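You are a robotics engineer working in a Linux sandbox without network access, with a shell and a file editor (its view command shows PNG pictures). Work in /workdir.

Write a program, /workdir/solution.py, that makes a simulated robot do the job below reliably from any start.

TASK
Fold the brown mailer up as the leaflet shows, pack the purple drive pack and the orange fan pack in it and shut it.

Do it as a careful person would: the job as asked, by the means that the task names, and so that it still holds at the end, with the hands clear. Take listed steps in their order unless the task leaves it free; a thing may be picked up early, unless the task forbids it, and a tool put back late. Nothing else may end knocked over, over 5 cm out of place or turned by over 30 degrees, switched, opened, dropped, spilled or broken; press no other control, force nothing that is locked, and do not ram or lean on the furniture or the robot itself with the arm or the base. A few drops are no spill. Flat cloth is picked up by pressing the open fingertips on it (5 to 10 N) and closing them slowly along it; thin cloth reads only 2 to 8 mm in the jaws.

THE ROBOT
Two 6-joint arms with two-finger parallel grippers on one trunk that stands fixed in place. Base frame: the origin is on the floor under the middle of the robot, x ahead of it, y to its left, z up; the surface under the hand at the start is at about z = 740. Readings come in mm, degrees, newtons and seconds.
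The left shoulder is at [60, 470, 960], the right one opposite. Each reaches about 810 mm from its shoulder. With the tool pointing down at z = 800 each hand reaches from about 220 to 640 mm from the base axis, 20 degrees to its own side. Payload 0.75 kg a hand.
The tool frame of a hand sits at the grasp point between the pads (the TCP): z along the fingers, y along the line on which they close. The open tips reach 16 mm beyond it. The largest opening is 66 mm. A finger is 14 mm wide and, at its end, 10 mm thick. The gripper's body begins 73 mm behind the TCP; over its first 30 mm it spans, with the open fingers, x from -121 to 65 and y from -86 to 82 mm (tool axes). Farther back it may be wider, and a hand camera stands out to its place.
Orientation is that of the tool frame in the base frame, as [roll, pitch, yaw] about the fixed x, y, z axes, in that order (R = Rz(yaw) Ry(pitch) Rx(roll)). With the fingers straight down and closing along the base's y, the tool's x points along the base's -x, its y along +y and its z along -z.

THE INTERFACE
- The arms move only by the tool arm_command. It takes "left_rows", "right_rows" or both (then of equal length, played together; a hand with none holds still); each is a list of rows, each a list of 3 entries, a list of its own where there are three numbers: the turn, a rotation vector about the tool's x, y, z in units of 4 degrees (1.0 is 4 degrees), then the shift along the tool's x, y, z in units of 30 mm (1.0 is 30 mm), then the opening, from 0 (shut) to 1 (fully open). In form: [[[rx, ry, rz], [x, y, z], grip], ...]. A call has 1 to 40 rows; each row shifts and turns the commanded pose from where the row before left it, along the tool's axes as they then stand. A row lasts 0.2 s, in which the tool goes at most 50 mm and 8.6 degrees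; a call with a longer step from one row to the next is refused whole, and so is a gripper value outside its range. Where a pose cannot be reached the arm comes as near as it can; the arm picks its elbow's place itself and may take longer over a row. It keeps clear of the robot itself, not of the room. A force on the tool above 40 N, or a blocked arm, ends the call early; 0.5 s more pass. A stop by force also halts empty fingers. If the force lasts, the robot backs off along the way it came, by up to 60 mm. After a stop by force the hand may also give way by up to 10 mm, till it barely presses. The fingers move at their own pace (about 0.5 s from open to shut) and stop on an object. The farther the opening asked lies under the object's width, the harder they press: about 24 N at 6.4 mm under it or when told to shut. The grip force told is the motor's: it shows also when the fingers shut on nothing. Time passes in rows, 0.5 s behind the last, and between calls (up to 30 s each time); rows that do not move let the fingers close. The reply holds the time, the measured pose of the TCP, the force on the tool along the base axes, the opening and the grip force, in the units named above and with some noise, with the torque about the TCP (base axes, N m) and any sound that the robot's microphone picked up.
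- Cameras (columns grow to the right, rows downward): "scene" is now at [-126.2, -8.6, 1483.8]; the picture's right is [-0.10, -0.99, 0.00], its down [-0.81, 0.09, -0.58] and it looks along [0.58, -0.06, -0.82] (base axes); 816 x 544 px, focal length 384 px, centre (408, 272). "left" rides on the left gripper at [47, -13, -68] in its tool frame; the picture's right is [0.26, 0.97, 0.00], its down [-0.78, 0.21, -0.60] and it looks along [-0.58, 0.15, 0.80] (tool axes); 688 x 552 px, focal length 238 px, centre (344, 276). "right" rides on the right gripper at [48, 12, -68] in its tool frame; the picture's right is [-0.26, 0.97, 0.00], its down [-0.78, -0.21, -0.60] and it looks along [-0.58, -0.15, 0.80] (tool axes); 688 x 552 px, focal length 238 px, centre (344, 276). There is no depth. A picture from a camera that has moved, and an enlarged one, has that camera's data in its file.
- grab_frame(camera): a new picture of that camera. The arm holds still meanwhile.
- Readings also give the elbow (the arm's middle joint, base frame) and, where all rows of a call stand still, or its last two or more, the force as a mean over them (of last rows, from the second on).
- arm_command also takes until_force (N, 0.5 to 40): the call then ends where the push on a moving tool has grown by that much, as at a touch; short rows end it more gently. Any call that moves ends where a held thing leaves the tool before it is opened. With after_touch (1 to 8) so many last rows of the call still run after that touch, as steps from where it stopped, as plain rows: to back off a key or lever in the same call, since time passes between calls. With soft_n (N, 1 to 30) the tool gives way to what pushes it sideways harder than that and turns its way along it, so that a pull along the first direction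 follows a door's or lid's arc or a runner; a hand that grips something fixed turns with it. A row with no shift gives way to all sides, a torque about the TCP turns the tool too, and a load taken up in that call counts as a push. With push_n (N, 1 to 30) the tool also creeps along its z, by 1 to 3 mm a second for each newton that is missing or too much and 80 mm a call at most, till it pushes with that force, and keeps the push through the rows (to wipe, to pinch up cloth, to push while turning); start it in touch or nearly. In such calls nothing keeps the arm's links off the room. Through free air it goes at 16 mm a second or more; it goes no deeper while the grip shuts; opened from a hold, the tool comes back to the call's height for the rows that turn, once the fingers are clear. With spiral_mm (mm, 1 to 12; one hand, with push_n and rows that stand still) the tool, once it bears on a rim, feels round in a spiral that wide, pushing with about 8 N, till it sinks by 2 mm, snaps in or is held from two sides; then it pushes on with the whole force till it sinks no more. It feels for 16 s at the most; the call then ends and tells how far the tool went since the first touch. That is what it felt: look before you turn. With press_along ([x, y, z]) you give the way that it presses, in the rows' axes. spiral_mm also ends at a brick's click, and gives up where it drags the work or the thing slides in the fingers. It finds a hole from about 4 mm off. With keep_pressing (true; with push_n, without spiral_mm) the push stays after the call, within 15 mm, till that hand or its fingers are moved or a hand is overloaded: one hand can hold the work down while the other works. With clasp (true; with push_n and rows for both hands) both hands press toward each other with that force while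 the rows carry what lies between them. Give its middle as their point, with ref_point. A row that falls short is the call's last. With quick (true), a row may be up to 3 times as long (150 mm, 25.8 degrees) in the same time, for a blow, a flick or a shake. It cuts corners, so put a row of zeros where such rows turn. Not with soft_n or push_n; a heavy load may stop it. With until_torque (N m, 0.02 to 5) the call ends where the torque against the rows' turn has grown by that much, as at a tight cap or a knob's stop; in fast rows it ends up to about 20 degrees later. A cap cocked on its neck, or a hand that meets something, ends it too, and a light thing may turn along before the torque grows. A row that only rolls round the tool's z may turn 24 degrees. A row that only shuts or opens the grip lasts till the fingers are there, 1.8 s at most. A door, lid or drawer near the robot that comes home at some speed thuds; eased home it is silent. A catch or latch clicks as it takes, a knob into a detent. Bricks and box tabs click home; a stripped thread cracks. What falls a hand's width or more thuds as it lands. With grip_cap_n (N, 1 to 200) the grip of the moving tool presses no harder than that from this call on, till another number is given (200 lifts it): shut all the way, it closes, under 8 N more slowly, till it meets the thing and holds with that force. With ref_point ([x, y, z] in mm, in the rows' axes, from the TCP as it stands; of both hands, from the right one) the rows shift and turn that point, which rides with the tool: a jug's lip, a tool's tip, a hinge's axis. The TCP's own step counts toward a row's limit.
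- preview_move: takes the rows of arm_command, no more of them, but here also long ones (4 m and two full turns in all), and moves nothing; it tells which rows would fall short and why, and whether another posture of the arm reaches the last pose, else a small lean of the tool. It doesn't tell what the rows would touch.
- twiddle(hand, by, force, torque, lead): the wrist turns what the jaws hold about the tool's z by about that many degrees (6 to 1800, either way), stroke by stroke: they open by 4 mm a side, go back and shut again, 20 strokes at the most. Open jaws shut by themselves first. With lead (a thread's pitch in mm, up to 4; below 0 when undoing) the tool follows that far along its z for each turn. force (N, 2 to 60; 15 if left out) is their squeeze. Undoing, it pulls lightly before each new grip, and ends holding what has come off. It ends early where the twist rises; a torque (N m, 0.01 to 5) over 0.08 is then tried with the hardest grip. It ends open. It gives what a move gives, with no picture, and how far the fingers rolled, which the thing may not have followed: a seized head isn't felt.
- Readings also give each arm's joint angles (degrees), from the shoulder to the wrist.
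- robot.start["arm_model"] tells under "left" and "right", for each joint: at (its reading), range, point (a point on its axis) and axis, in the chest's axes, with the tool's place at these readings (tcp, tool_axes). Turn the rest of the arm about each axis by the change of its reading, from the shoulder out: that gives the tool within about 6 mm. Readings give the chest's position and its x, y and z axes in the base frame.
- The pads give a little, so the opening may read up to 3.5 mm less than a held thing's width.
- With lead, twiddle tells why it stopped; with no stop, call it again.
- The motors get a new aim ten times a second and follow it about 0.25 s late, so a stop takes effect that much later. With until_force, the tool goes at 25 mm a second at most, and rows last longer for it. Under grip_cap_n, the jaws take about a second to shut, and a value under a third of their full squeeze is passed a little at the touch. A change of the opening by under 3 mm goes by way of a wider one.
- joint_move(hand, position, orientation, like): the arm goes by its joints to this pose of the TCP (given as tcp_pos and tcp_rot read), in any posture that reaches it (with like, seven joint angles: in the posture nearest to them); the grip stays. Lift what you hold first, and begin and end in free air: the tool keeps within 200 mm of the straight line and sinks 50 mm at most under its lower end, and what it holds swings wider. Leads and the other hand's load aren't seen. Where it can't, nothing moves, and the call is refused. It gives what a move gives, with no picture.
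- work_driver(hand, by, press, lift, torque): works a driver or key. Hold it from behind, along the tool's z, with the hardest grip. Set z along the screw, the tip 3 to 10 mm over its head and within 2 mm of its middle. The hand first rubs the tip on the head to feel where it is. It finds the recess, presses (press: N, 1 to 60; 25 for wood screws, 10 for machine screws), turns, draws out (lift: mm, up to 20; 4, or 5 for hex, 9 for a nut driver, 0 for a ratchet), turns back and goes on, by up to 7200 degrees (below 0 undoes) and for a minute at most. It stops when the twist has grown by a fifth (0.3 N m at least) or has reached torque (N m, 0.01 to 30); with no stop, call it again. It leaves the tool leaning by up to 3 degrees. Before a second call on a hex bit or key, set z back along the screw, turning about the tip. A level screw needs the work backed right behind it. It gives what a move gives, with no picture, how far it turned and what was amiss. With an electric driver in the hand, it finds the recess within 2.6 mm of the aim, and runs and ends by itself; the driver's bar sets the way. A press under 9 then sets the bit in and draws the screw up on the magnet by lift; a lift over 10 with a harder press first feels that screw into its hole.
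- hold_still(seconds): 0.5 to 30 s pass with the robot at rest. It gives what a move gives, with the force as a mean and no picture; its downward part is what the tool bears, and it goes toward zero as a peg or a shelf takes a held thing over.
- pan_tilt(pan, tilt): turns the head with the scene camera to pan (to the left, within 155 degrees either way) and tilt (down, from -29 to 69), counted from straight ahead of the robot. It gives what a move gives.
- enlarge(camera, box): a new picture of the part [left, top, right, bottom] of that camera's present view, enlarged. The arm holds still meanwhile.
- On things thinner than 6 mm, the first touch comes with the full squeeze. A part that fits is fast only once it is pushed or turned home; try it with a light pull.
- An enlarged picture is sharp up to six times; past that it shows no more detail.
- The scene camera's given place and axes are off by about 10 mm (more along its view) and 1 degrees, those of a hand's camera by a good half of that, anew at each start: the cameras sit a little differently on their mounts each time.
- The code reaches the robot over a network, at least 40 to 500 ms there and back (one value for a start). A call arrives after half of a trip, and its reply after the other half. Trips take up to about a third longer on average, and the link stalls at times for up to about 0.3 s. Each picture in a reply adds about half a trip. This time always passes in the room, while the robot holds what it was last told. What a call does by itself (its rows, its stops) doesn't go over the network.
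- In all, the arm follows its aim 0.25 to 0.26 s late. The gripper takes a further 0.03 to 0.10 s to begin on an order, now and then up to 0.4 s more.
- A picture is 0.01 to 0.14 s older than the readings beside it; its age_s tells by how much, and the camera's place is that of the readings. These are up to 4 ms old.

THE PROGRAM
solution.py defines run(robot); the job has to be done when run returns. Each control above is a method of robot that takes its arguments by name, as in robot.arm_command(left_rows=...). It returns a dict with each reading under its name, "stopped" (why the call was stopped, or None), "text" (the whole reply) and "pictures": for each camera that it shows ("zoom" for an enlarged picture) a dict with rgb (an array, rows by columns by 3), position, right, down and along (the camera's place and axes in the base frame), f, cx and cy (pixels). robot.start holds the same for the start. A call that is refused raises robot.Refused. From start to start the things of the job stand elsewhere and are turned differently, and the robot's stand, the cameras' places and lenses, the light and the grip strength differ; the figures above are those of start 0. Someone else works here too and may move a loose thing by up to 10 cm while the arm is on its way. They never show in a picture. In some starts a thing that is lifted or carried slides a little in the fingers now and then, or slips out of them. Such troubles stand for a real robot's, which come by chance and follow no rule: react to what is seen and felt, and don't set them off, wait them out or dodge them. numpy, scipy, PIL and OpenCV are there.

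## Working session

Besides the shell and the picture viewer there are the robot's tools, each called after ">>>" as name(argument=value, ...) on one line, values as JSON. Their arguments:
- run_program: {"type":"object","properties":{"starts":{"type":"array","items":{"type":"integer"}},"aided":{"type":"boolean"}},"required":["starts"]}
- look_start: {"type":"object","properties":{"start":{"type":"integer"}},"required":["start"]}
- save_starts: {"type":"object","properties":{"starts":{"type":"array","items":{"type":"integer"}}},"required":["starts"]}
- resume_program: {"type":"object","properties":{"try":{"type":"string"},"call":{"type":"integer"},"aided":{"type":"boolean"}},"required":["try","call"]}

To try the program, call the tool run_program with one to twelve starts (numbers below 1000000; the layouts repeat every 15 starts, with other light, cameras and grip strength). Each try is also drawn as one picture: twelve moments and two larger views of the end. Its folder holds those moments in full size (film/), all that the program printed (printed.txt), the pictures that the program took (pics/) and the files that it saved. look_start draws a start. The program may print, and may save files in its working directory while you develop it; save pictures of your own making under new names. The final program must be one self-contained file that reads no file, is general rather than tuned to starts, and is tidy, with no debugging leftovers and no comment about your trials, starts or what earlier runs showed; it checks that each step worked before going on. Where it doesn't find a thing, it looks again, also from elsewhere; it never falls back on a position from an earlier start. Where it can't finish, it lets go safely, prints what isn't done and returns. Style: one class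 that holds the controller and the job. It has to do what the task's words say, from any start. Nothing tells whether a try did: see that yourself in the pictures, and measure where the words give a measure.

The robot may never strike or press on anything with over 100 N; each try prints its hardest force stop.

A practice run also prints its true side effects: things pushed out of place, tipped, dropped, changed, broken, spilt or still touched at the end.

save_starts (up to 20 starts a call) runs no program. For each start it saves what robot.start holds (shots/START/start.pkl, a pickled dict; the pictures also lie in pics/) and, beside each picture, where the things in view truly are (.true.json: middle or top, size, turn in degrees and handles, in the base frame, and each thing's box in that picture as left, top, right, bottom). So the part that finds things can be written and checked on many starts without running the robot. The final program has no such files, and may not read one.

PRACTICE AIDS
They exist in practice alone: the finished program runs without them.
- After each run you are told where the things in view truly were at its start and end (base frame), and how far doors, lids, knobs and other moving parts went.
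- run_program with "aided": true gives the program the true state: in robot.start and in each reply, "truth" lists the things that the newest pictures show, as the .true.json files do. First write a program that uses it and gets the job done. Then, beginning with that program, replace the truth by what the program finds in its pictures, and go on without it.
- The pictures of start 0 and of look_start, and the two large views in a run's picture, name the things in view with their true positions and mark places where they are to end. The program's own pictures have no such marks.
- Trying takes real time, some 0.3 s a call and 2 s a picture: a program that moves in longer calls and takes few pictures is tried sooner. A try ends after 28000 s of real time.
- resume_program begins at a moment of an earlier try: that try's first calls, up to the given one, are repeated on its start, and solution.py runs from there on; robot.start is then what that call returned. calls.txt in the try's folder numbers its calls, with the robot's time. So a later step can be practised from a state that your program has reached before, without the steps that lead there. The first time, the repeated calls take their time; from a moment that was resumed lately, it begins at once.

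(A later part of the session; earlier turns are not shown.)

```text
truly, at the start (base frame, mm): brown mailer middle [353.0, -74.0, 741.0], turned -62.0 degrees; purple drive pack middle [462.0, 273.0, 748.0], turned 13.0 degrees; brown mailer inside top [357.0, -72.0, 742.0], turned -62.0 degrees; orange fan pack middle [295.0, -309.0, 748.0], turned 138.0 degrees; blue processor pack middle [419.0, -332.0, 748.0], turned -97.0 degrees; brown mailer right inner wall middle [438.0, -237.0, 741.0], turned to -0.0 degrees (shut 90.0, open 0.0); brown mailer left back ear middle [366.0, 62.0, 741.0], turned to 0.0 degrees (shut 90.0, open 0.0); brown mailer right wall top middle [424.0, -210.0, 741.0], turned to -0.0 degrees (shut 90.0, open 0.0); brown mailer left inner wall middle [268.0, 89.0, 741.0], turned to -0.0 degrees (shut 90.0, open 0.0); brown mailer left wall top middle [282.0, 63.0, 741.0], turned to -0.0 degrees (shut 90.0, open 0.0); brown mailer left outer wall middle [296.0, 36.0, 741.0], turned to -0.0 degrees (shut 90.0, open 0.0); brown mailer right outer wall middle [410.0, -183.0, 741.0], turned to -0.0 degrees (shut 90.0, open 0.0); brown mailer left lid wing middle [438.0, 93.0, 741.0], turned to 0.0 degrees (shut 90.0, open 0.0); brown mailer right front ear middle [340.0, -210.0, 741.0], turned to -0.0 degrees (shut 90.0, open 0.0); brown mailer right back ear middle [472.0, -140.0, 741.0], turned to 0.0 degrees (shut 90.0, open 0.0); black adapter pack middle [576.0, -173.0, 748.0], turned -53.0 degrees
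truly, at the end (base frame, mm): brown mailer middle [360.0, -13.0, 741.0], turned -94.0 degrees; purple drive pack middle [365.0, 14.0, 750.0], turned -93.0 degrees; brown mailer inside top [364.0, -13.0, 742.0], turned -94.0 degrees; orange fan pack middle [364.0, -68.0, 750.0], turned -93.0 degrees; thumb nut middle [386.0, -477.0, 766.0], turned -90.0 degrees; thumb nut middle [386.0, -513.0, 766.0], turned -90.0 degrees; blue processor pack middle [419.0, -332.0, 748.0], turned -97.0 degrees; green memory pack middle [310.0, 275.0, 748.0], turned -4.0 degrees; thumb nut middle [386.0, -549.0, 766.0], turned -90.0 degrees; white fan plug middle [478.0, -490.0, 758.0], turned -90.0 degrees; thumb nut middle [386.0, -585.0, 766.0], turned -90.0 degrees; fan lead middle [546.0, -515.0, 759.0]; brown mailer right wall top middle [354.0, -106.0, 797.0], turned to 88.9 degrees (shut 90.0, open 0.0); new processor middle [386.0, -642.0, 758.0], turned -87.0 degrees; finned heatsink middle [486.0, -605.0, 758.0], turned -94.0 degrees; brown mailer right outer wall middle [354.0, -108.0, 769.0], turned to 89.5 degrees (shut 90.0, open 0.0)
truly, parts that move: brown mailer right inner wall turns from 90 (shut) to 0 (open) degrees: -0 at the start, -0.1 to 109.1 on the way, 90.4 at the end; brown mailer left back ear turns from 90 (shut) to 0 (open) degrees: 0 at the start, -1.3 to 157.5 on the way, 90 at the end; brown mailer right wall top turns from 90 (shut) to 0 (open) degrees: -0 at the start, -0.1 to 93.4 on the way, 88.9 at the end; brown mailer left inner wall turns from 90 (shut) to 0 (open) degrees: -0 at the start, -0 to 108.4 on the way, 84.7 at the end; brown mailer left wall top turns from 90 (shut) to 0 (open) degrees: -0 at the start, -0 to 97.8 on the way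, 94.5 at the end; brown mailer left outer wall turns from 90 (shut) to 0 (open) degrees: -0 at the start, -0 to 90.5 on the way, 89.5 at the end; brown mailer right outer wall turns from 90 (shut) to 0 (open) degrees: -0 at the start, -0.1 to 89.8 on the way, 89.5 at the end; brown mailer left lid wing turns from 90 (shut) to 0 (open) degrees: 0 at the start, -10.5 to 156.9 on the way, 92.9 at the end
The mailer is folded, packed and shut.

start 431907: the program ran to its end; ended at 1342 s after 474 calls; force stops 0; side effects: none; picture: runs/061_start431907/film.png
truly, at the start (base frame, mm): brown mailer middle [324.0, 5.0, 741.0], turned -80.0 degrees; purple drive pack middle [597.0, 283.0, 748.0], turned 131.0 degrees; brown mailer inside top [328.0, 5.0, 742.0], turned -80.0 degrees; orange fan pack middle [387.0, -316.0, 748.0], turned 93.0 degrees; brown mailer right wall top middle [350.0, -147.0, 741.0], turned to -0.0 degrees (shut 90.0, open 0.0); brown mailer right inner wall middle [355.0, -177.0, 741.0], turned to -0.0 degrees (shut 90.0, open 0.0); brown mailer right outer wall middle [345.0, -118.0, 741.0], turned to -0.0 degrees (shut 90.0, open 0.0); brown mailer right front ear middle [269.0, -121.0, 741.0], turned to -0.0 degrees (shut 90.0, open 0.0); blue processor pack middle [310.0, -278.0, 748.0], turned -95.0 degrees; brown mailer right back ear middle [417.0, -95.0, 741.0], turned to 0.0 degrees (shut 90.0, open 0.0); brown mailer front wall middle [249.0, -8.0, 741.0], turned to 0.0 degrees (shut 90.0, open 0.0); brown mailer right lid wing middle [493.0, -76.0, 741.0], turned to 0.0 degrees (shut 90.0, open 0.0); brown mailer back wall middle [399.0, 18.0, 741.0], turned to -0.0 degrees (shut 90.0, open 0.0);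 thumb nut middle [386.0, -427.0, 766.0], turned -90.0 degrees; brown mailer lid middle [473.0, 30.0, 741.0], turned to -0.0 degrees (shut 90.0, open 0.0); black adapter pack middle [595.0, -209.0, 748.0], turned -68.0 degrees
truly, at the end (base frame, mm): brown mailer middle [384.0, 11.0, 741.0], turned -88.0 degrees; purple drive pack middle [386.0, 38.0, 750.0], turned 93.0 degrees; brown mailer inside top [388.0, 11.0, 742.0], turned -88.0 degrees; orange fan pack middle [396.0, -41.0, 750.0], turned -85.0 degrees; thumb nut middle [386.0, -427.0, 766.0], turned -90.0 degrees; thumb nut middle [386.0, -463.0, 766.0], turned -90.0 degrees; thumb nut middle [386.0, -499.0, 766.0], turned -90.0 degrees; blue processor pack middle [310.0, -278.0, 748.0], turned -95.0 degrees; thumb nut middle [386.0, -535.0, 766.0], turned -90.0 degrees; green memory pack middle [436.0, 316.0, 748.0], turned -7.0 degrees; white fan plug middle [478.0, -440.0, 758.0], turned -90.0 degrees; new processor middle [386.0, -592.0, 758.0], turned -87.0 degrees; fan lead middle [546.0, -464.0, 759.0]; finned heatsink middle [486.0, -555.0, 758.0], turned -94.0 degrees; brown mailer left wall top middle [380.0, 105.0, 797.0], turned to 88.3 degrees (shut 90.0, open 0.0); brown mailer left front ear middle [350.0, 103.0, 769.0], turned to 89.4 degrees (shut 90.0, open 0.0)
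truly, parts that move: brown mailer right wall top turns from 90 (shut) to 0 (open) degrees: -0 at the start, -0.1 to 98.1 on the way, 92.3 at the end; brown mailer right inner wall turns from 90 (shut) to 0 (open) degrees: -0 at the start, -0 to 108.4 on the way, 87 at the end; brown mailer right outer wall turns from 90 (shut) to 0 (open) degrees: -0 at the start, -0 to 90.1 on the way, 89.5 at the end; brown mailer right front ear turns from 90 (shut) to 0 (open) degrees: -0 at the start, -25.5 to 141.5 on the way, 89.4 at the end; brown mailer right back ear turns from 90 (shut) to 0 (open) degrees: 0 at the start, -1.1 to 156.7 on the way, 89.4 at the end; brown mailer front wall turns from 90 (shut) to 0 (open) degrees: 0 at the start, 0 to 147.9 on the way, 85.8 at the end; brown mailer right lid wing turns from 90 (shut) to 0 (open) degrees: 0 at the start, -5.9 to 156.1 on the way, 92.4 at the end; brown mailer back wall turns from 90 (shut) to 0 (open) degrees: -0 at the start, -0.1 to 145.1 on the way, 91.4 at the end
The mailer is folded, packed and shut.

start 918244: the program ran to its end; ended at 1632 s after 530 calls; force stops 0; side effects: none; picture: runs/061_start918244/film.png
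truly, at the start (base frame, mm): brown mailer middle [321.0, 50.0, 741.0], turned -59.0 degrees; purple drive pack middle [455.0, 234.0, 750.0], turned -167.0 degrees; brown mailer inside top [324.0, 52.0, 742.0], turned -59.0 degrees; orange fan pack middle [280.0, -191.0, 748.0], turned 160.0 degrees; brown mailer left lid wing middle [397.0, 221.0, 741.0], turned to -0.0 degrees (shut 90.0, open 0.0); brown mailer left back ear middle [327.0, 187.0, 741.0], turned to 0.0 degrees (shut 90.0, open 0.0); brown mailer back wall middle [387.0, 89.0, 741.0], turned to -0.0 degrees (shut 90.0, open 0.0); brown mailer lid middle [451.0, 128.0, 741.0], turned to -0.0 degrees (shut 90.0, open 0.0); brown mailer left outer wall middle [257.0, 157.0, 741.0], turned to 0.0 degrees (shut 90.0, open 0.0); brown mailer left wall top middle [242.0, 183.0, 741.0], turned to -0.0 degrees (shut 90.0, open 0.0); brown mailer tuck flap middle [514.0, 165.0, 741.0], turned to -0.0 degrees (shut 90.0, open 0.0); brown mailer left inner wall middle [227.0, 209.0, 741.0], turned to -0.0 degrees (shut 90.0, open 0.0); green memory pack middle [265.0, 310.0, 748.0], turned 2.0 degrees; brown mailer left front ear middle [198.0, 111.0, 741.0], turned to -0.0 degrees (shut 90.0, open 0.0); brown mailer right front ear middle [315.0, -86.0, 741.0], turned to -0.0 degrees (shut 90.0, open 0.0); brown mailer right lid wing middle [507.0, 35.0, 741.0], turned to 0.0 degrees (shut 90.0, open 0.0)
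truly, at the end (base frame, mm): brown mailer middle [355.0, 50.0, 741.0], turned -90.0 degrees; purple drive pack middle [358.0, 76.0, 750.0], turned 92.0 degrees; brown mailer inside top [359.0, 50.0, 742.0], turned -90.0 degrees; orange fan pack middle [361.0, -4.0, 750.0], turned -87.0 degrees; thumb nut middle [336.0, -427.0, 766.0], turned -90.0 degrees; thumb nut middle [336.0, -463.0, 766.0], turned -90.0 degrees; thumb nut middle [336.0, -499.0, 766.0], turned -90.0 degrees; white fan plug middle [428.0, -440.0, 758.0], turned -90.0 degrees; blue processor pack middle [364.0, -303.0, 748.0], turned -116.0 degrees; thumb nut middle [336.0, -535.0, 766.0], turned -90.0 degrees; green memory pack middle [265.0, 310.0, 748.0], turned 2.0 degrees; fan lead middle [496.0, -465.0, 759.0]; finned heatsink middle [436.0, -555.0, 758.0], turned -94.0 degrees; new processor middle [336.0, -592.0, 758.0], turned -87.0 degrees; brown mailer left wall top middle [355.0, 144.0, 797.0], turned to 90.0 degrees (shut 90.0, open 0.0); brown mailer left outer wall middle [355.0, 146.0, 769.0], turned to 89.5 degrees (shut 90.0, open 0.0)
truly, parts that move: brown mailer left lid wing turns from 90 (shut) to 0 (open) degrees: -0 at the start, -23.6 to 155.6 on the way, 92.6 at the end; brown mailer left back ear turns from 90 (shut) to 0 (open) degrees: 0 at the start, -13.8 to 159.1 on the way, 89.4 at the end; brown mailer back wall turns from 90 (shut) to 0 (open) degrees: -0 at the start, -0 to 147.2 on the way, 91.4 at the end; brown mailer lid turns from 90 (shut) to 0 (open) degrees: -0 at the start, -45.1 to 91.2 on the way, 90.6 at the end; brown mailer left outer wall turns from 90 (shut) to 0 (open) degrees: 0 at the start, -0.1 to 90.6 on the way, 89.5 at the end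; brown mailer left wall top turns from 90 (shut) to 0 (open) degrees: -0 at the start, -0.1 to 93.9 on the way, 90 at the end; brown mailer tuck flap turns from 90 (shut) to 0 (open) degrees: -0 at the start, -0 to 118.8 on the way, 88.8 at the end; brown mailer left inner wall turns from 90 (shut) to 0 (open) degrees: -0 at the start, -0 to 108.1 on the way, 89.2 at the end
The mailer is folded, packed and shut.
```

View /workdir/runs/061_start5003/film.png

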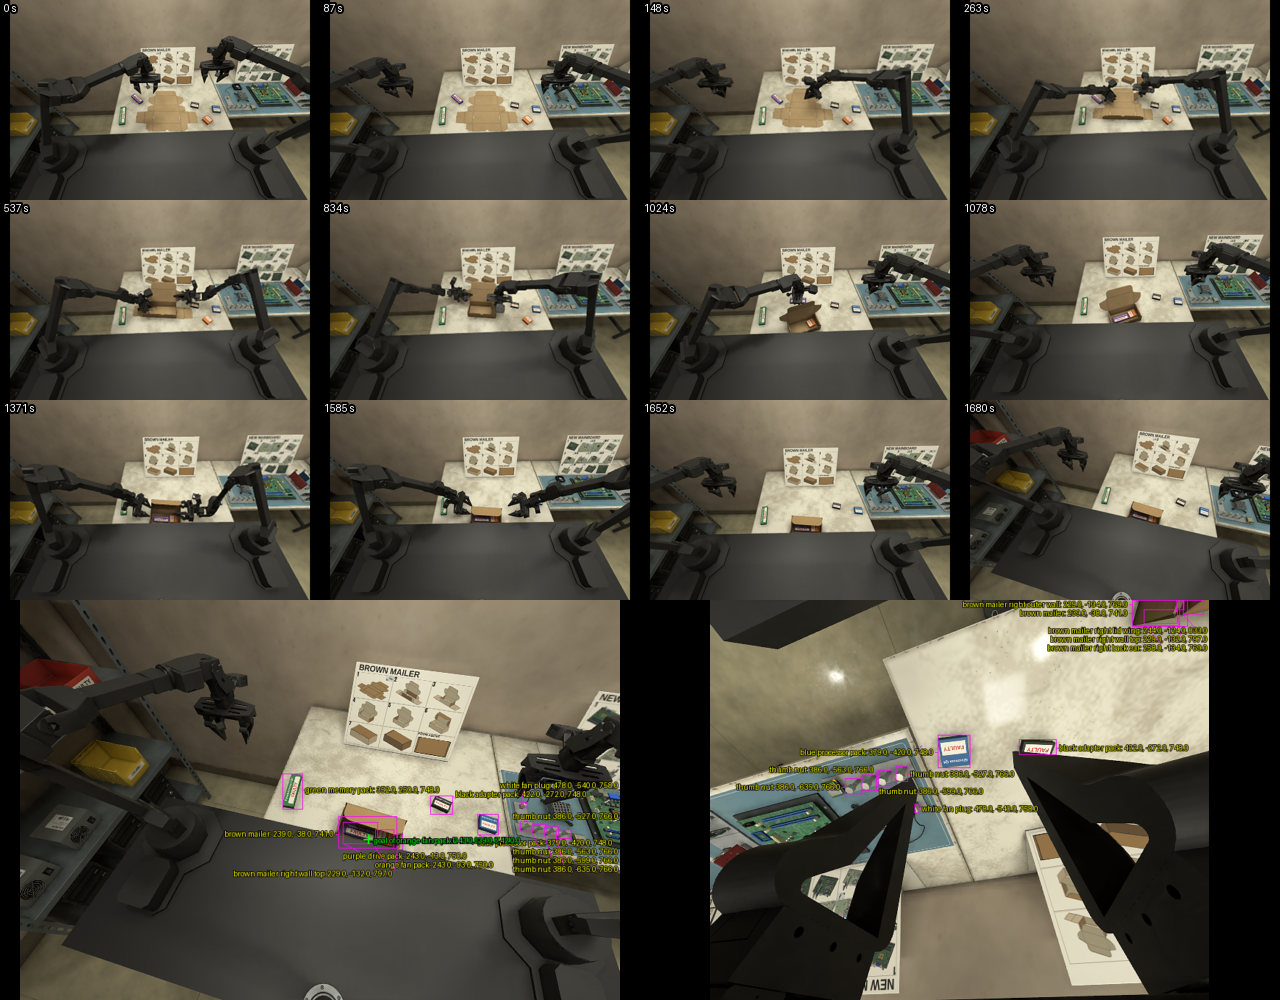

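View /workdir/runs/061_start74/film.png

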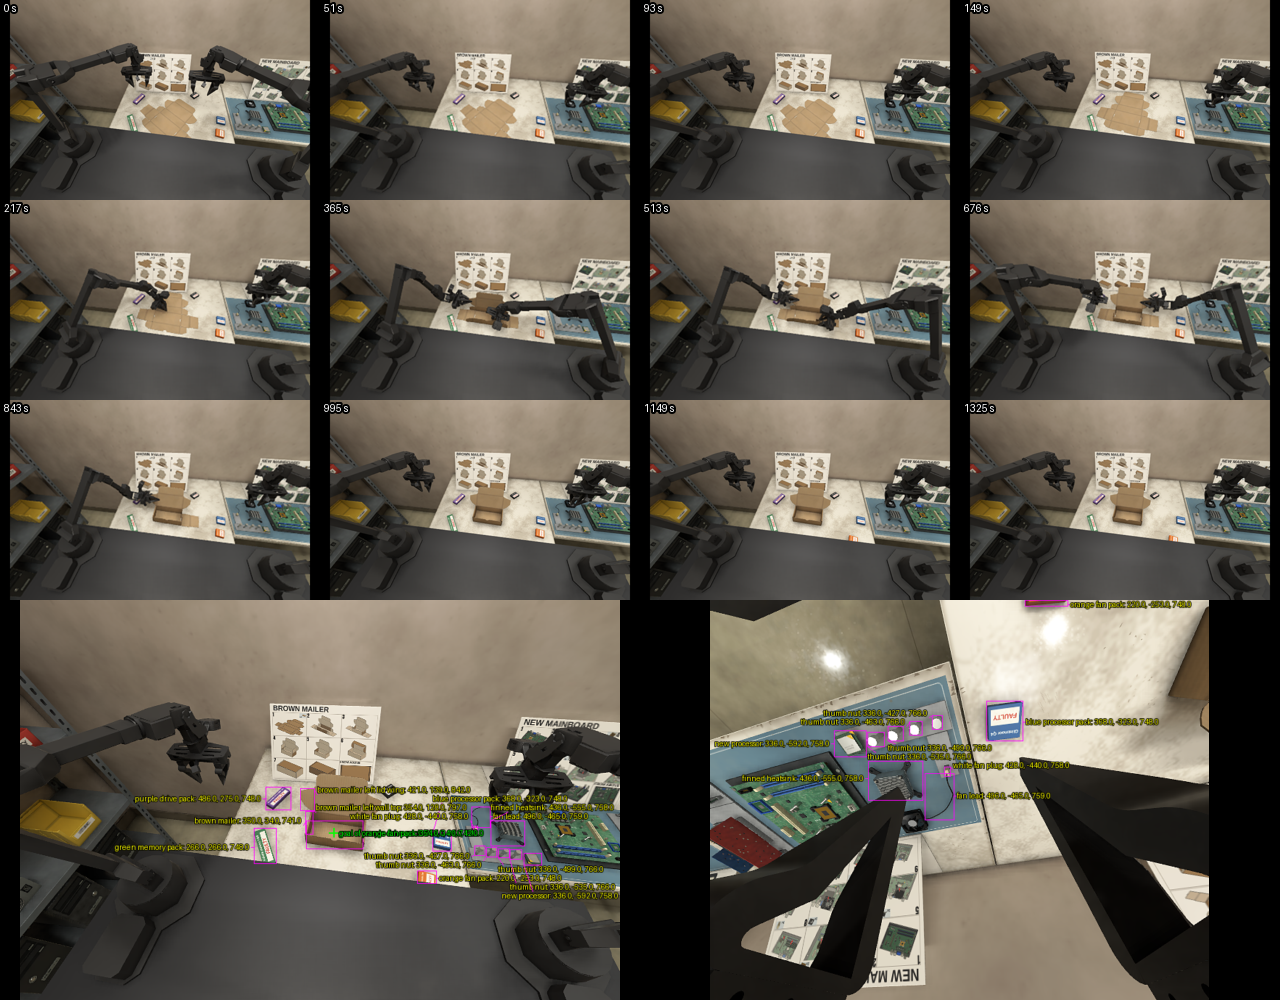

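View /workdir/runs/061_start73/film.png

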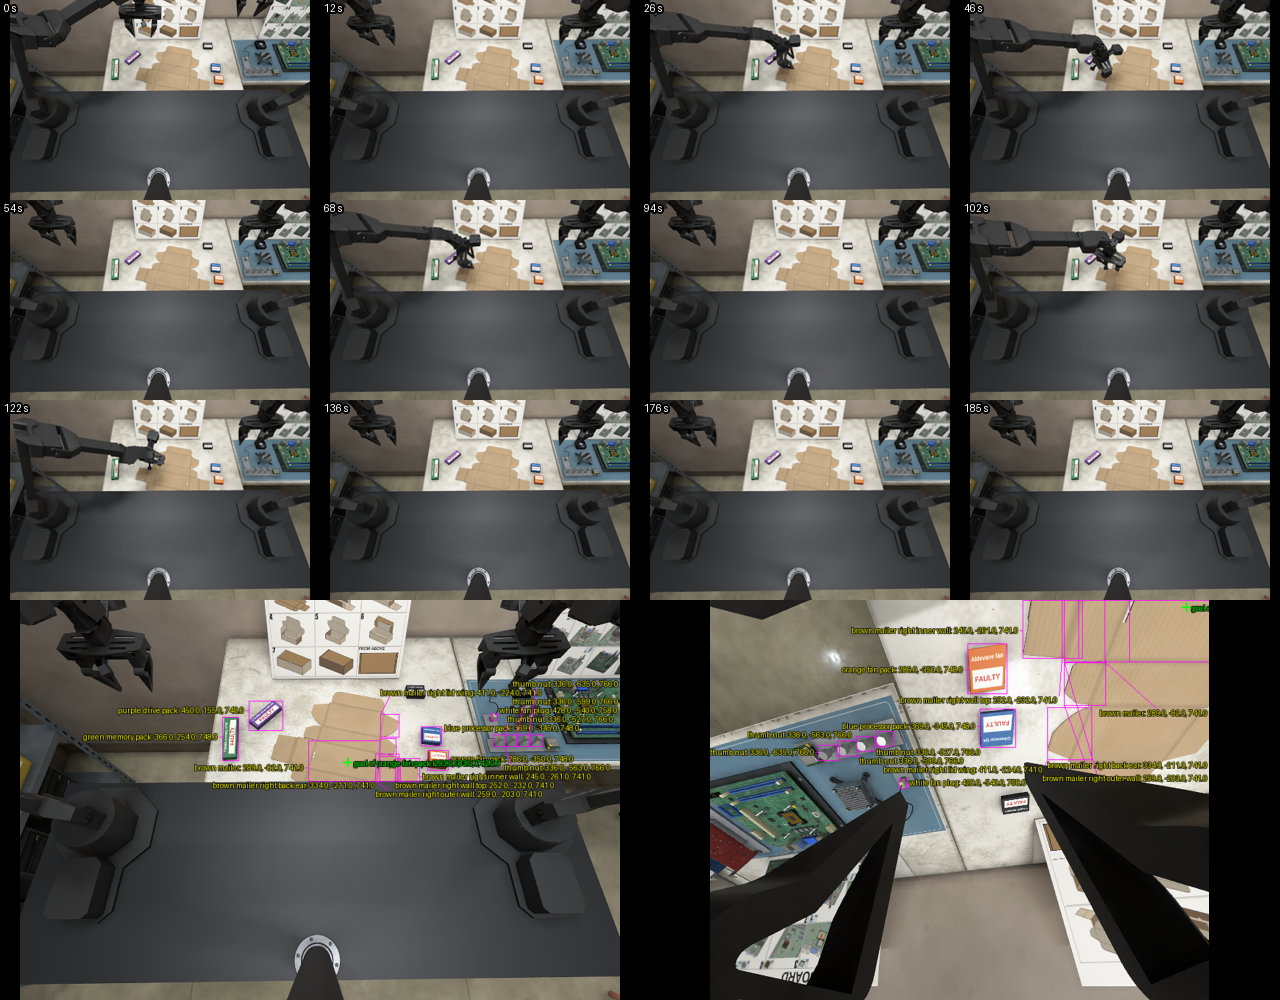

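```bash
cd /workdir; ls dev src; cat dev/mk2.sh; ls runs/061_start73/pics | head -80
```

```text
dev:
backs.py
brief.sh
clean060.py
collect.py
dry.py
ed.py
ends.py
geo.py
good055.py
harness.py
id.py
job_sab.py
kin.py
last.sh
lay.py
layouts.txt
lib0.py
lib1.py
mk.sh
mk2.sh
mont.py
off.py
reach.py
rect.py
refit.py
sides.py
t1.py
t2.py
t3.py
t4.py
t5.py
t6.py
t7.py
t8.py

src:
a_head.py
b_kin.py
c_model.py
d_vision.py
e_find.py
f_move.py
g_job.py
g_plan.py
h_fold.py
h_pack.py
i_shut.py
j_work.py
z_run.py
# mk2.sh [RUNDIR MARK] < job   -> dev solution.py
cd /workdir; cat src/[a-y]*.py dev/harness.py > solution.py; cat >> solution.py
if [ -n "$1" ]; then python3 -c "
import pickle,base64,sys,glob,zlib
d=sorted(glob.glob('runs/$1*'))[-1]; c=pickle.load(open(d+'/ck.pkl','rb'))['$2']; print('resume',d,'call',c[0],file=sys.stderr)
print('RESUME=',repr(base64.b64encode(zlib.compress(pickle.dumps(c))).decode()))" >> solution.py; fi
python3 -c "import ast;ast.parse(open('solution.py').read())"
000_left.json
000_left.png
000_right.json
000_right.png
000_scene.json
000_scene.png
007_scene.json
007_scene.png
008_zoom.json
008_zoom.png
011_left.json
011_left.png
014_left.json
014_left.png
016_left.json
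016_left.png
019_left.json
019_left.png
022_left.json
022_left.png
026_zoom.json
026_zoom.png
027_scene.json
027_scene.png
028_zoom.json
028_zoom.png
031_left.json
031_left.png
034_left.json
034_left.png
036_left.json
036_left.png
039_left.json
039_left.png
042_left.json
042_left.png
046_zoom.json
046_zoom.png
047_scene.json
047_scene.png
048_zoom.json
048_zoom.png
051_left.json
051_left.png
054_left.json
054_left.png
056_left.json
056_left.png
059_left.json
059_left.png
061_left.json
061_left.png
065_zoom.json
065_zoom.png
066_scene.json
066_scene.png
067_zoom.json
067_zoom.png
069_left.json
069_left.png
072_left.json
072_left.png
074_left.json
074_left.png
077_left.json
077_left.png
079_left.json
079_left.png
083_zoom.json
083_zoom.png
084_scene.json
084_scene.png
085_zoom.json
085_zoom.png
```

```bash
cd /workdir; head -c 1500 runs/061_start73/calls.txt; echo; cat dev/harness.py; cat dev/brief.sh; cat dev/refit.py | head -40; cat dev/mont.py; cat runs/061_start73/pics/011_left.json; cat dev/ed.py
```

```text
1 6.6 s arm_command
2 7.6 s joint_move
3 10.8 s arm_command
4 11.8 s joint_move
5 12.0 s grab_frame
6 13.7 s enlarge
7 19.6 s arm_command
8 19.8 s grab_frame
9 26.4 s arm_command
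10 26.6 s grab_frame
11 31.1 s arm_command
12 31.4 s grab_frame
13 40.1 s arm_command
14 40.4 s grab_frame
15 45.8 s arm_command
16 46.1 s grab_frame
17 48.2 s arm_command
18 53.0 s arm_command
19 53.3 s enlarge
20 53.8 s grab_frame
21 54.8 s enlarge
22 60.7 s arm_command
23 61.0 s grab_frame
24 67.4 s arm_command
25 67.7 s grab_frame
26 72.1 s arm_command
27 72.3 s grab_frame
28 81.1 s arm_command
29 81.4 s grab_frame
30 86.7 s arm_command
31 87.0 s grab_frame
32 89.2 s arm_command
33 93.9 s arm_command
34 94.2 s enlarge
35 94.7 s grab_frame
36 95.5 s enlarge
37 101.4 s arm_command
38 101.7 s grab_frame
39 108.2 s arm_command
40 108.5 s grab_frame
41 112.9 s arm_command
42 113.2 s grab_frame
43 122.0 s arm_command
44 122.2 s grab_frame
45 127.6 s arm_command
46 127.9 s grab_frame
47 130.1 s arm_command
48 134.9 s arm_command
49 135.2 s enlarge
50 135.8 s grab_frame
51 136.7 s enlarge
52 142.5 s arm_command
53 142.7 s grab_frame
54 149.1 s arm_command
55 149.4 s grab_frame
56 153.7 s arm_command
57 154.0 s grab_frame
58 162.9 s arm_command
59 163.2 s grab_frame
60 168.6 s arm_command
61 168.9 s grab_frame
62 171.1 s arm_command
63 176.0 s arm_command
64 176.2 s enlarge
65 176.7 s grab_frame
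66 177.7 s enlarge
67 180.3 s arm_command
68 182.4 s arm_command
69 183.4 s joint_move
70 184.5 s joint_move



# ======================================================================== dev harness
import pickle, copy, base64, traceback, time
np.set_printoptions(precision=1, suppress=True, linewidth=160)
LOG = open('log.txt', 'w')
def log(*a): print(*a, file=LOG, flush=True)
SHORT = {'front wall': 'front', 'back wall': 'back', 'lid': 'lid', 'tuck flap': 'tuck'}
for sn in HANDS:
    for n, k in (('front ear', 'front ear'), ('back ear', 'back ear'), ('outer wall', 'outer'), ('wall top', 'top'), ('inner wall', 'inner'), ('lid wing', 'wing')): SHORT[sn + ' ' + n] = sn + ' ' + k
def abbr(n): return {'front': 'F', 'back': 'B'}.get(n, n if ' ' not in n else n[0].upper() + ''.join(w[0] for w in n.split()[1:]))
def _failed(self, *a): Exception.__init__(self, *a); log('   !! Failed:', Dev.n, *a)
Failed.__init__ = _failed
class Dev(MailerJob):
    shown = {}; n = 0; CK = {}; verbose = True; T = {}; last = None; nv = 0; VIEWS = []; A = {}; Q = []
    def call(self, name, **a):
        Dev.n += 1; r = super().call(name, **a)
        for l in r['text'].split('\n'):
            if any(w in l for w in ('sound', 'heard', 'short', 'click', 'thud')): log('   !!', Dev.n, l[:150])
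        if r['stopped']: log('   !! stop', Dev.n, r['stopped'][:150])
        for t in r.get('truth', []):
            o = Dev.T.get(t['name'])
            if o and 'centre' in t and 'now' not in t and 'pack' in t['name'] and not any(self.held.values()) and np.linalg.norm(np.subtract(o['centre'], t['centre'])) > 4: log('   !! moved', Dev.n, t['name'], o['centre'], t['centre'])
            Dev.T[t['name']] = t
        return r
    def truth(self):
        o = []; A = {}
        for t in self.reading.get('truth', []):
            if t['name'] == 'brown mailer':
                o.append(f"base{np.round((vec(*t['centre']) - self.frame()[0]) @ self.frame()[1]).astype(int)} {(t['yaw'] + 90 - self.x[2] + 180) % 360 - 180:.0f}" + (f" tilt{t['tilt']}" if t['tilt'] else ''))
            elif 'now' in t and t['name'][13:] in SHORT: A[SHORT[t['name'][13:]]] = t['now']
        self.A = {**self.A, **A}
        return ' '.join(o + [f'{abbr(n)}={A[n]:.0f}' for n in self.names if n in A and abs(A[n] - Dev.shown.get(n, 0)) > 1.9 and not Dev.shown.update({n: A[n]})])
    def tell(self, hs=()):
        o = f'#{Dev.n}'
        for h in hs:
            p = self.aimed(h)[0]
            o += f" {h[0]}{np.round(p).astype(int)} e{self.tip(h) - p} F{np.round(vec(*self.reading[h + '_contact_force']) @ self.frame()[1]).astype(int)} w{self.reading[h + '_gripper_width']:.1f}"
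        for h in HANDS:
            if hs and h not in hs and self.load[h].any():
                F = np.round(vec(*self.reading[h + '_contact_force']) @ self.frame()[1]).astype(int); e = np.round(self.tip(h) - self.aimed(h)[0]).astype(int)
                o0 = getattr(self, 'oldH', np.zeros(6))
                if np.abs(np.r_[e * 1.5, F] - o0).max() > 3.5: o += f' H{e}{F}'.replace('  ', ' '); self.oldH = np.r_[e * 1.5, F]
        t = self.truth()
        if hs or t != Dev.last: log(o, '|', t if t != Dev.last else '')
        Dev.last = t
    def play(self, tracks):
        try:
            super().play(tracks)
            for h, t in tracks.items():
                if not self.load[h].any(): Dev.Q.append((Dev.n, h, np.array([k[0] for k in t]), self.joints(h), self.trim[h] + np.zeros(6), getattr(self, 'quiet', 0)))
        finally:
            if self.verbose and not getattr(self, 'quiet', 0): self.tell(tracks)
    def squeeze(self, h, *a, **k):
        super().squeeze(h, *a, **k)
        if self.verbose: self.tell([h])
    def travel(self, *a, **k):
        self.quiet = getattr(self, 'quiet', 0) + 1
        try: super().travel(*a, **k)
        finally: self.quiet -= 1
    def clearance(self, *a):
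        c = super().clearance(*a)
        if c < 8 and c < getattr(self, 'minc', 99) - 1: self.minc = c; log('   clearance', round(c, 1), 'at', Dev.n)
        return c
    def support(self, *a):
        self.sup = super().support(*a); return self.sup
    def keep(self, view, **k):
        cv2.imwrite(f'v{Dev.nv:03d}.jpg', view['rgb'][:, :, ::-1], [1, 97])
        Dev.VIEWS.append(dict({k: v for k, v in view.items() if k not in ('rgb', 'layers')}, white=dict(self.white), i=Dev.nv, x=self.x.copy(), A=dict(self.A), mounts=self.mounts, aim=dict(self.aim), grip=dict(self.grip), **k))
        pickle.dump(Dev.VIEWS, open('views.pkl', 'wb')); Dev.nv += 1
    def fit(self, view, least=.5):
        x0, P0 = self.x.copy(), self.P.copy(); self.sup = np.zeros((2, 1)); ok = super().fit(view, least); f, n = self.sup.sum(1)
        t = self.truth(); Dev.last = t
        est = ' '.join(f'{abbr(n)}={self.angle(n):.0f}' for n in self.names[1:] if abs(self.angle(n) - self.A.get(n, 0)) > 4)
        log(f"#{Dev.n} v{Dev.nv} {view['camera']} {f / (n + 4):.2f}/{n:.0f}{'' if ok else ' NOFIT'} pose{self.x[:3]} d{self.x[:3] - x0[:3]} | {t}", '| EST ' + est if est else '')
        self.keep(view, x0=x0, P0=P0)
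        return ok
    def scan(self, view, angles):
        a = {n: self.angle(n) for n in angles or ()}; r = super().scan(view, angles)
        if r: log('   scan', *[f'{n} {a[n]:.0f} -> {self.angle(n):.0f}' for n in a])
        return r
    def in_box(self, p): o, M = self.frame(); return (p - o[:2]) @ M[:2, :2]
    def pack_truth(self, name):
        return next((t for n, t in Dev.T.items() if n.startswith(name) and 'centre' in t), None)
    def spot(self, view, name):
        r = super().spot(view, name); t = self.pack_truth(name)
        log(f"#{Dev.n} v{Dev.nv} spot {view['camera']} {name} {r}", f"err {r[:2] - t['centre'][:2]} {(r[2] - t['yaw'] + 45) % 90 - 45:.1f} box{self.in_box(vec(*t['centre'][:2]))} z{t['centre'][2] - TABLE} tilt{t['tilt']}" if t and r is not None else '')
        self.keep(view, x0=self.x.copy(), P0=self.P.copy())
        return r
    def see_hold(self, hand):
        h0 = self.seat.copy(); super().see_hold(hand); t = self.pack_truth(self.held[hand])
        p, R = self.forward(hand, self.joints(hand) + self.error(hand))[:2]
        log(f'#{Dev.n} see_hold {h0} -> {self.seat}', f"true {(vec(*t['centre']) - p) @ R} tilt{t['tilt']}" if t else '')
    def plan_drag(self):
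        r = super().plan_drag(); log('   plan', self.x[:3], r[len(r) // 2], r[-1], 'edge', self.edge); return r
    def fold(self, goals, step, *a):
        def marked(*a): self.mark('_'.join([step.__name__, *[k for k in a if isinstance(k, str)]])); step(*a)
        super().fold(goals, marked, *a)
    def lower_lid(self, h): self.mark('lower_lid'); super().lower_lid(h)
    def tuck_in(self, h): self.mark('tuck_in'); super().tuck_in(h)
    def watch_lid(self, h):
        super().watch_lid(h); log(f"   watch lid {self.angle('lid'):.0f}/{self.A.get('lid')} tuck {self.angle('tuck'):.0f}/{self.A.get('tuck')} holder", self.holder and self.tip(self.holder))
    def pack(self, name): self.mark('pack_' + name); super().pack(name)
    def lay_out(self): self.mark('lay_out'); super().lay_out()
    def zoom(self, p=(20, 0, 30), r=150):
        o, M = self.frame(); self.picture('scene', o + M @ vec(*p), r); self.tell()
    def see(self, h): self.picture(h); self.tell()
    def wait(self, t): self.call('hold_still', seconds=t); self.tell()
    def cheat(self):
        self.truth()
        for n, a in self.A.items(): self.doubt(self.index(n), 1, a)
    def mark(self, name):
        d = {k: v for k, v in self.__dict__.items() if k in ('x', 'P', 'sent', 'aim', 'load', 'grip', 'white', 'trim', 'held', 'slack', 'mounts', 'A', 'packs', 'whole_scene', 'edge', 'holder', 'clicks', 'things', 'beyond', 'seat')}
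        if 'whole_scene' in d: d['whole_scene'] = {k: (v if k != 'rgb' else v.shape) for k, v in d['whole_scene'].items() if k not in ('layers', 'hues')}
        d['reading'] = {k: v for k, v in self.reading.items() if k not in ('pictures', 'arm_model', 'truth', 'text')}
        while name in Dev.CK: name += '+'
        Dev.CK[name] = (Dev.n, copy.deepcopy(d)); pickle.dump(Dev.Q, open('q.pkl', 'wb')); log(f'== {name} call {Dev.n} t={self.reading["time"]:.0f}')
def run(robot):
    if 'RESUME' in globals():
        import zlib
        j = Dev.__new__(Dev); j.robot = robot; j.random = np.random.default_rng(0); j.holder = None; j.clicks = j.effort = 0; j.build_model()
        sig = lambda r: np.r_[r['left_tcp_pos'], r['right_tcp_pos'], r['time']]
        Dev.n, d = pickle.loads(zlib.decompress(base64.b64decode(RESUME)))
        j.__dict__.update(d); j.reading.update(robot.start)
        j.whole_scene['rgb'] = np.zeros(j.whole_scene['rgb'], 'u1')
    else: j = Dev(robot)
    try: job(j); j.mark('end')
    except Failed as e: log('FAILED', e); print('FAILED', e); j.zoom()
    except Exception: log(traceback.format_exc()); print('CRASH')
# brief.sh RUN : key lines of all starts of a run
for d in /workdir/runs/$1_start*; do echo "#### $(basename $d): $(grep '^==' $d/log.txt | sed 's/== //; s/ call.*//; s/fold_//; s/raise_//; s/left/L/; s/right/R/' | tr '\n' ' ')"; grep -E "!!|Traceback|Error|FAILED|scan" $d/log.txt | grep -v "heard: click" | cut -c1-${W:-140} | head -${T:-12}; done
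exec(open('/workdir/dev/off.py').read())
S=pickle.load(open('/workdir/shots/8/start.pkl','rb'))
def load(run,i):
    d=sorted(glob.glob(f'/workdir/runs/{run}*'))[-1]; v=pickle.load(open(d+'/views.pkl','rb'))[i]
    j=new(S); j.mounts=v['mounts']; j.x,j.P=v['x0'].copy(),v['P0'].copy()
    w=j.prepare(dict(v,rgb=cv2.imread(d+f'/v{i:03d}.jpg')[:,:,::-1]),v['camera']); w['joints']=v['joints']
    return j,w
import sys,glob
from PIL import Image,ImageDraw
# mont.py cols scale files...
cols=int(sys.argv[1]); sc=float(sys.argv[2]); fs=sys.argv[3:]
ims=[Image.open(f).convert('RGB') for f in fs]
w=int(max(i.width for i in ims)*sc); h=int(max(i.height for i in ims)*sc)
W=Image.new('RGB',(w*cols,h*((len(ims)+cols-1)//cols)))
for j,(f,i) in enumerate(zip(fs,ims)):
    i=i.resize((int(i.width*sc),int(i.height*sc)),Image.LANCZOS); ImageDraw.Draw(i).text((3,3),f.split('/')[-1][:-4],fill=(255,0,255))
    W.paste(i,((j%cols)*w,(j//cols)*h))
W.save('/tmp/m.png')
{"position": [240.5, 46.0, 924.2], "right": [0.2657, 0.9632, -0.0397], "down": [0.673, -0.1558, 0.723], "along": [0.6902, -0.2189, -0.6896], "f": 238.3, "cx": 344.0, "cy": 276.0, "age_s": 0.049}def sub(f,a,b):
    f='/workdir/'+f; s=open(f).read(); assert s.count(a)==1,(f,a,s.count(a)); open(f,'w').write(s.replace(a,b))
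def block(f,a,b,new):
    f='/workdir/'+f; s=open(f).read(); i=s.index(a); j=s.index(b,i+1) if b else len(s); open(f,'w').write(s[:i]+new+s[j:])
```

```bash
cd /workdir; d=runs/061_start73/pics; python3 dev/mont.py 4 0.58 $d/008_zoom.png $d/011_left.png $d/014_left.png $d/016_left.png $d/019_left.png $d/022_left.png $d/026_zoom.png $d/007_scene.png
```

```text
(no output)
```

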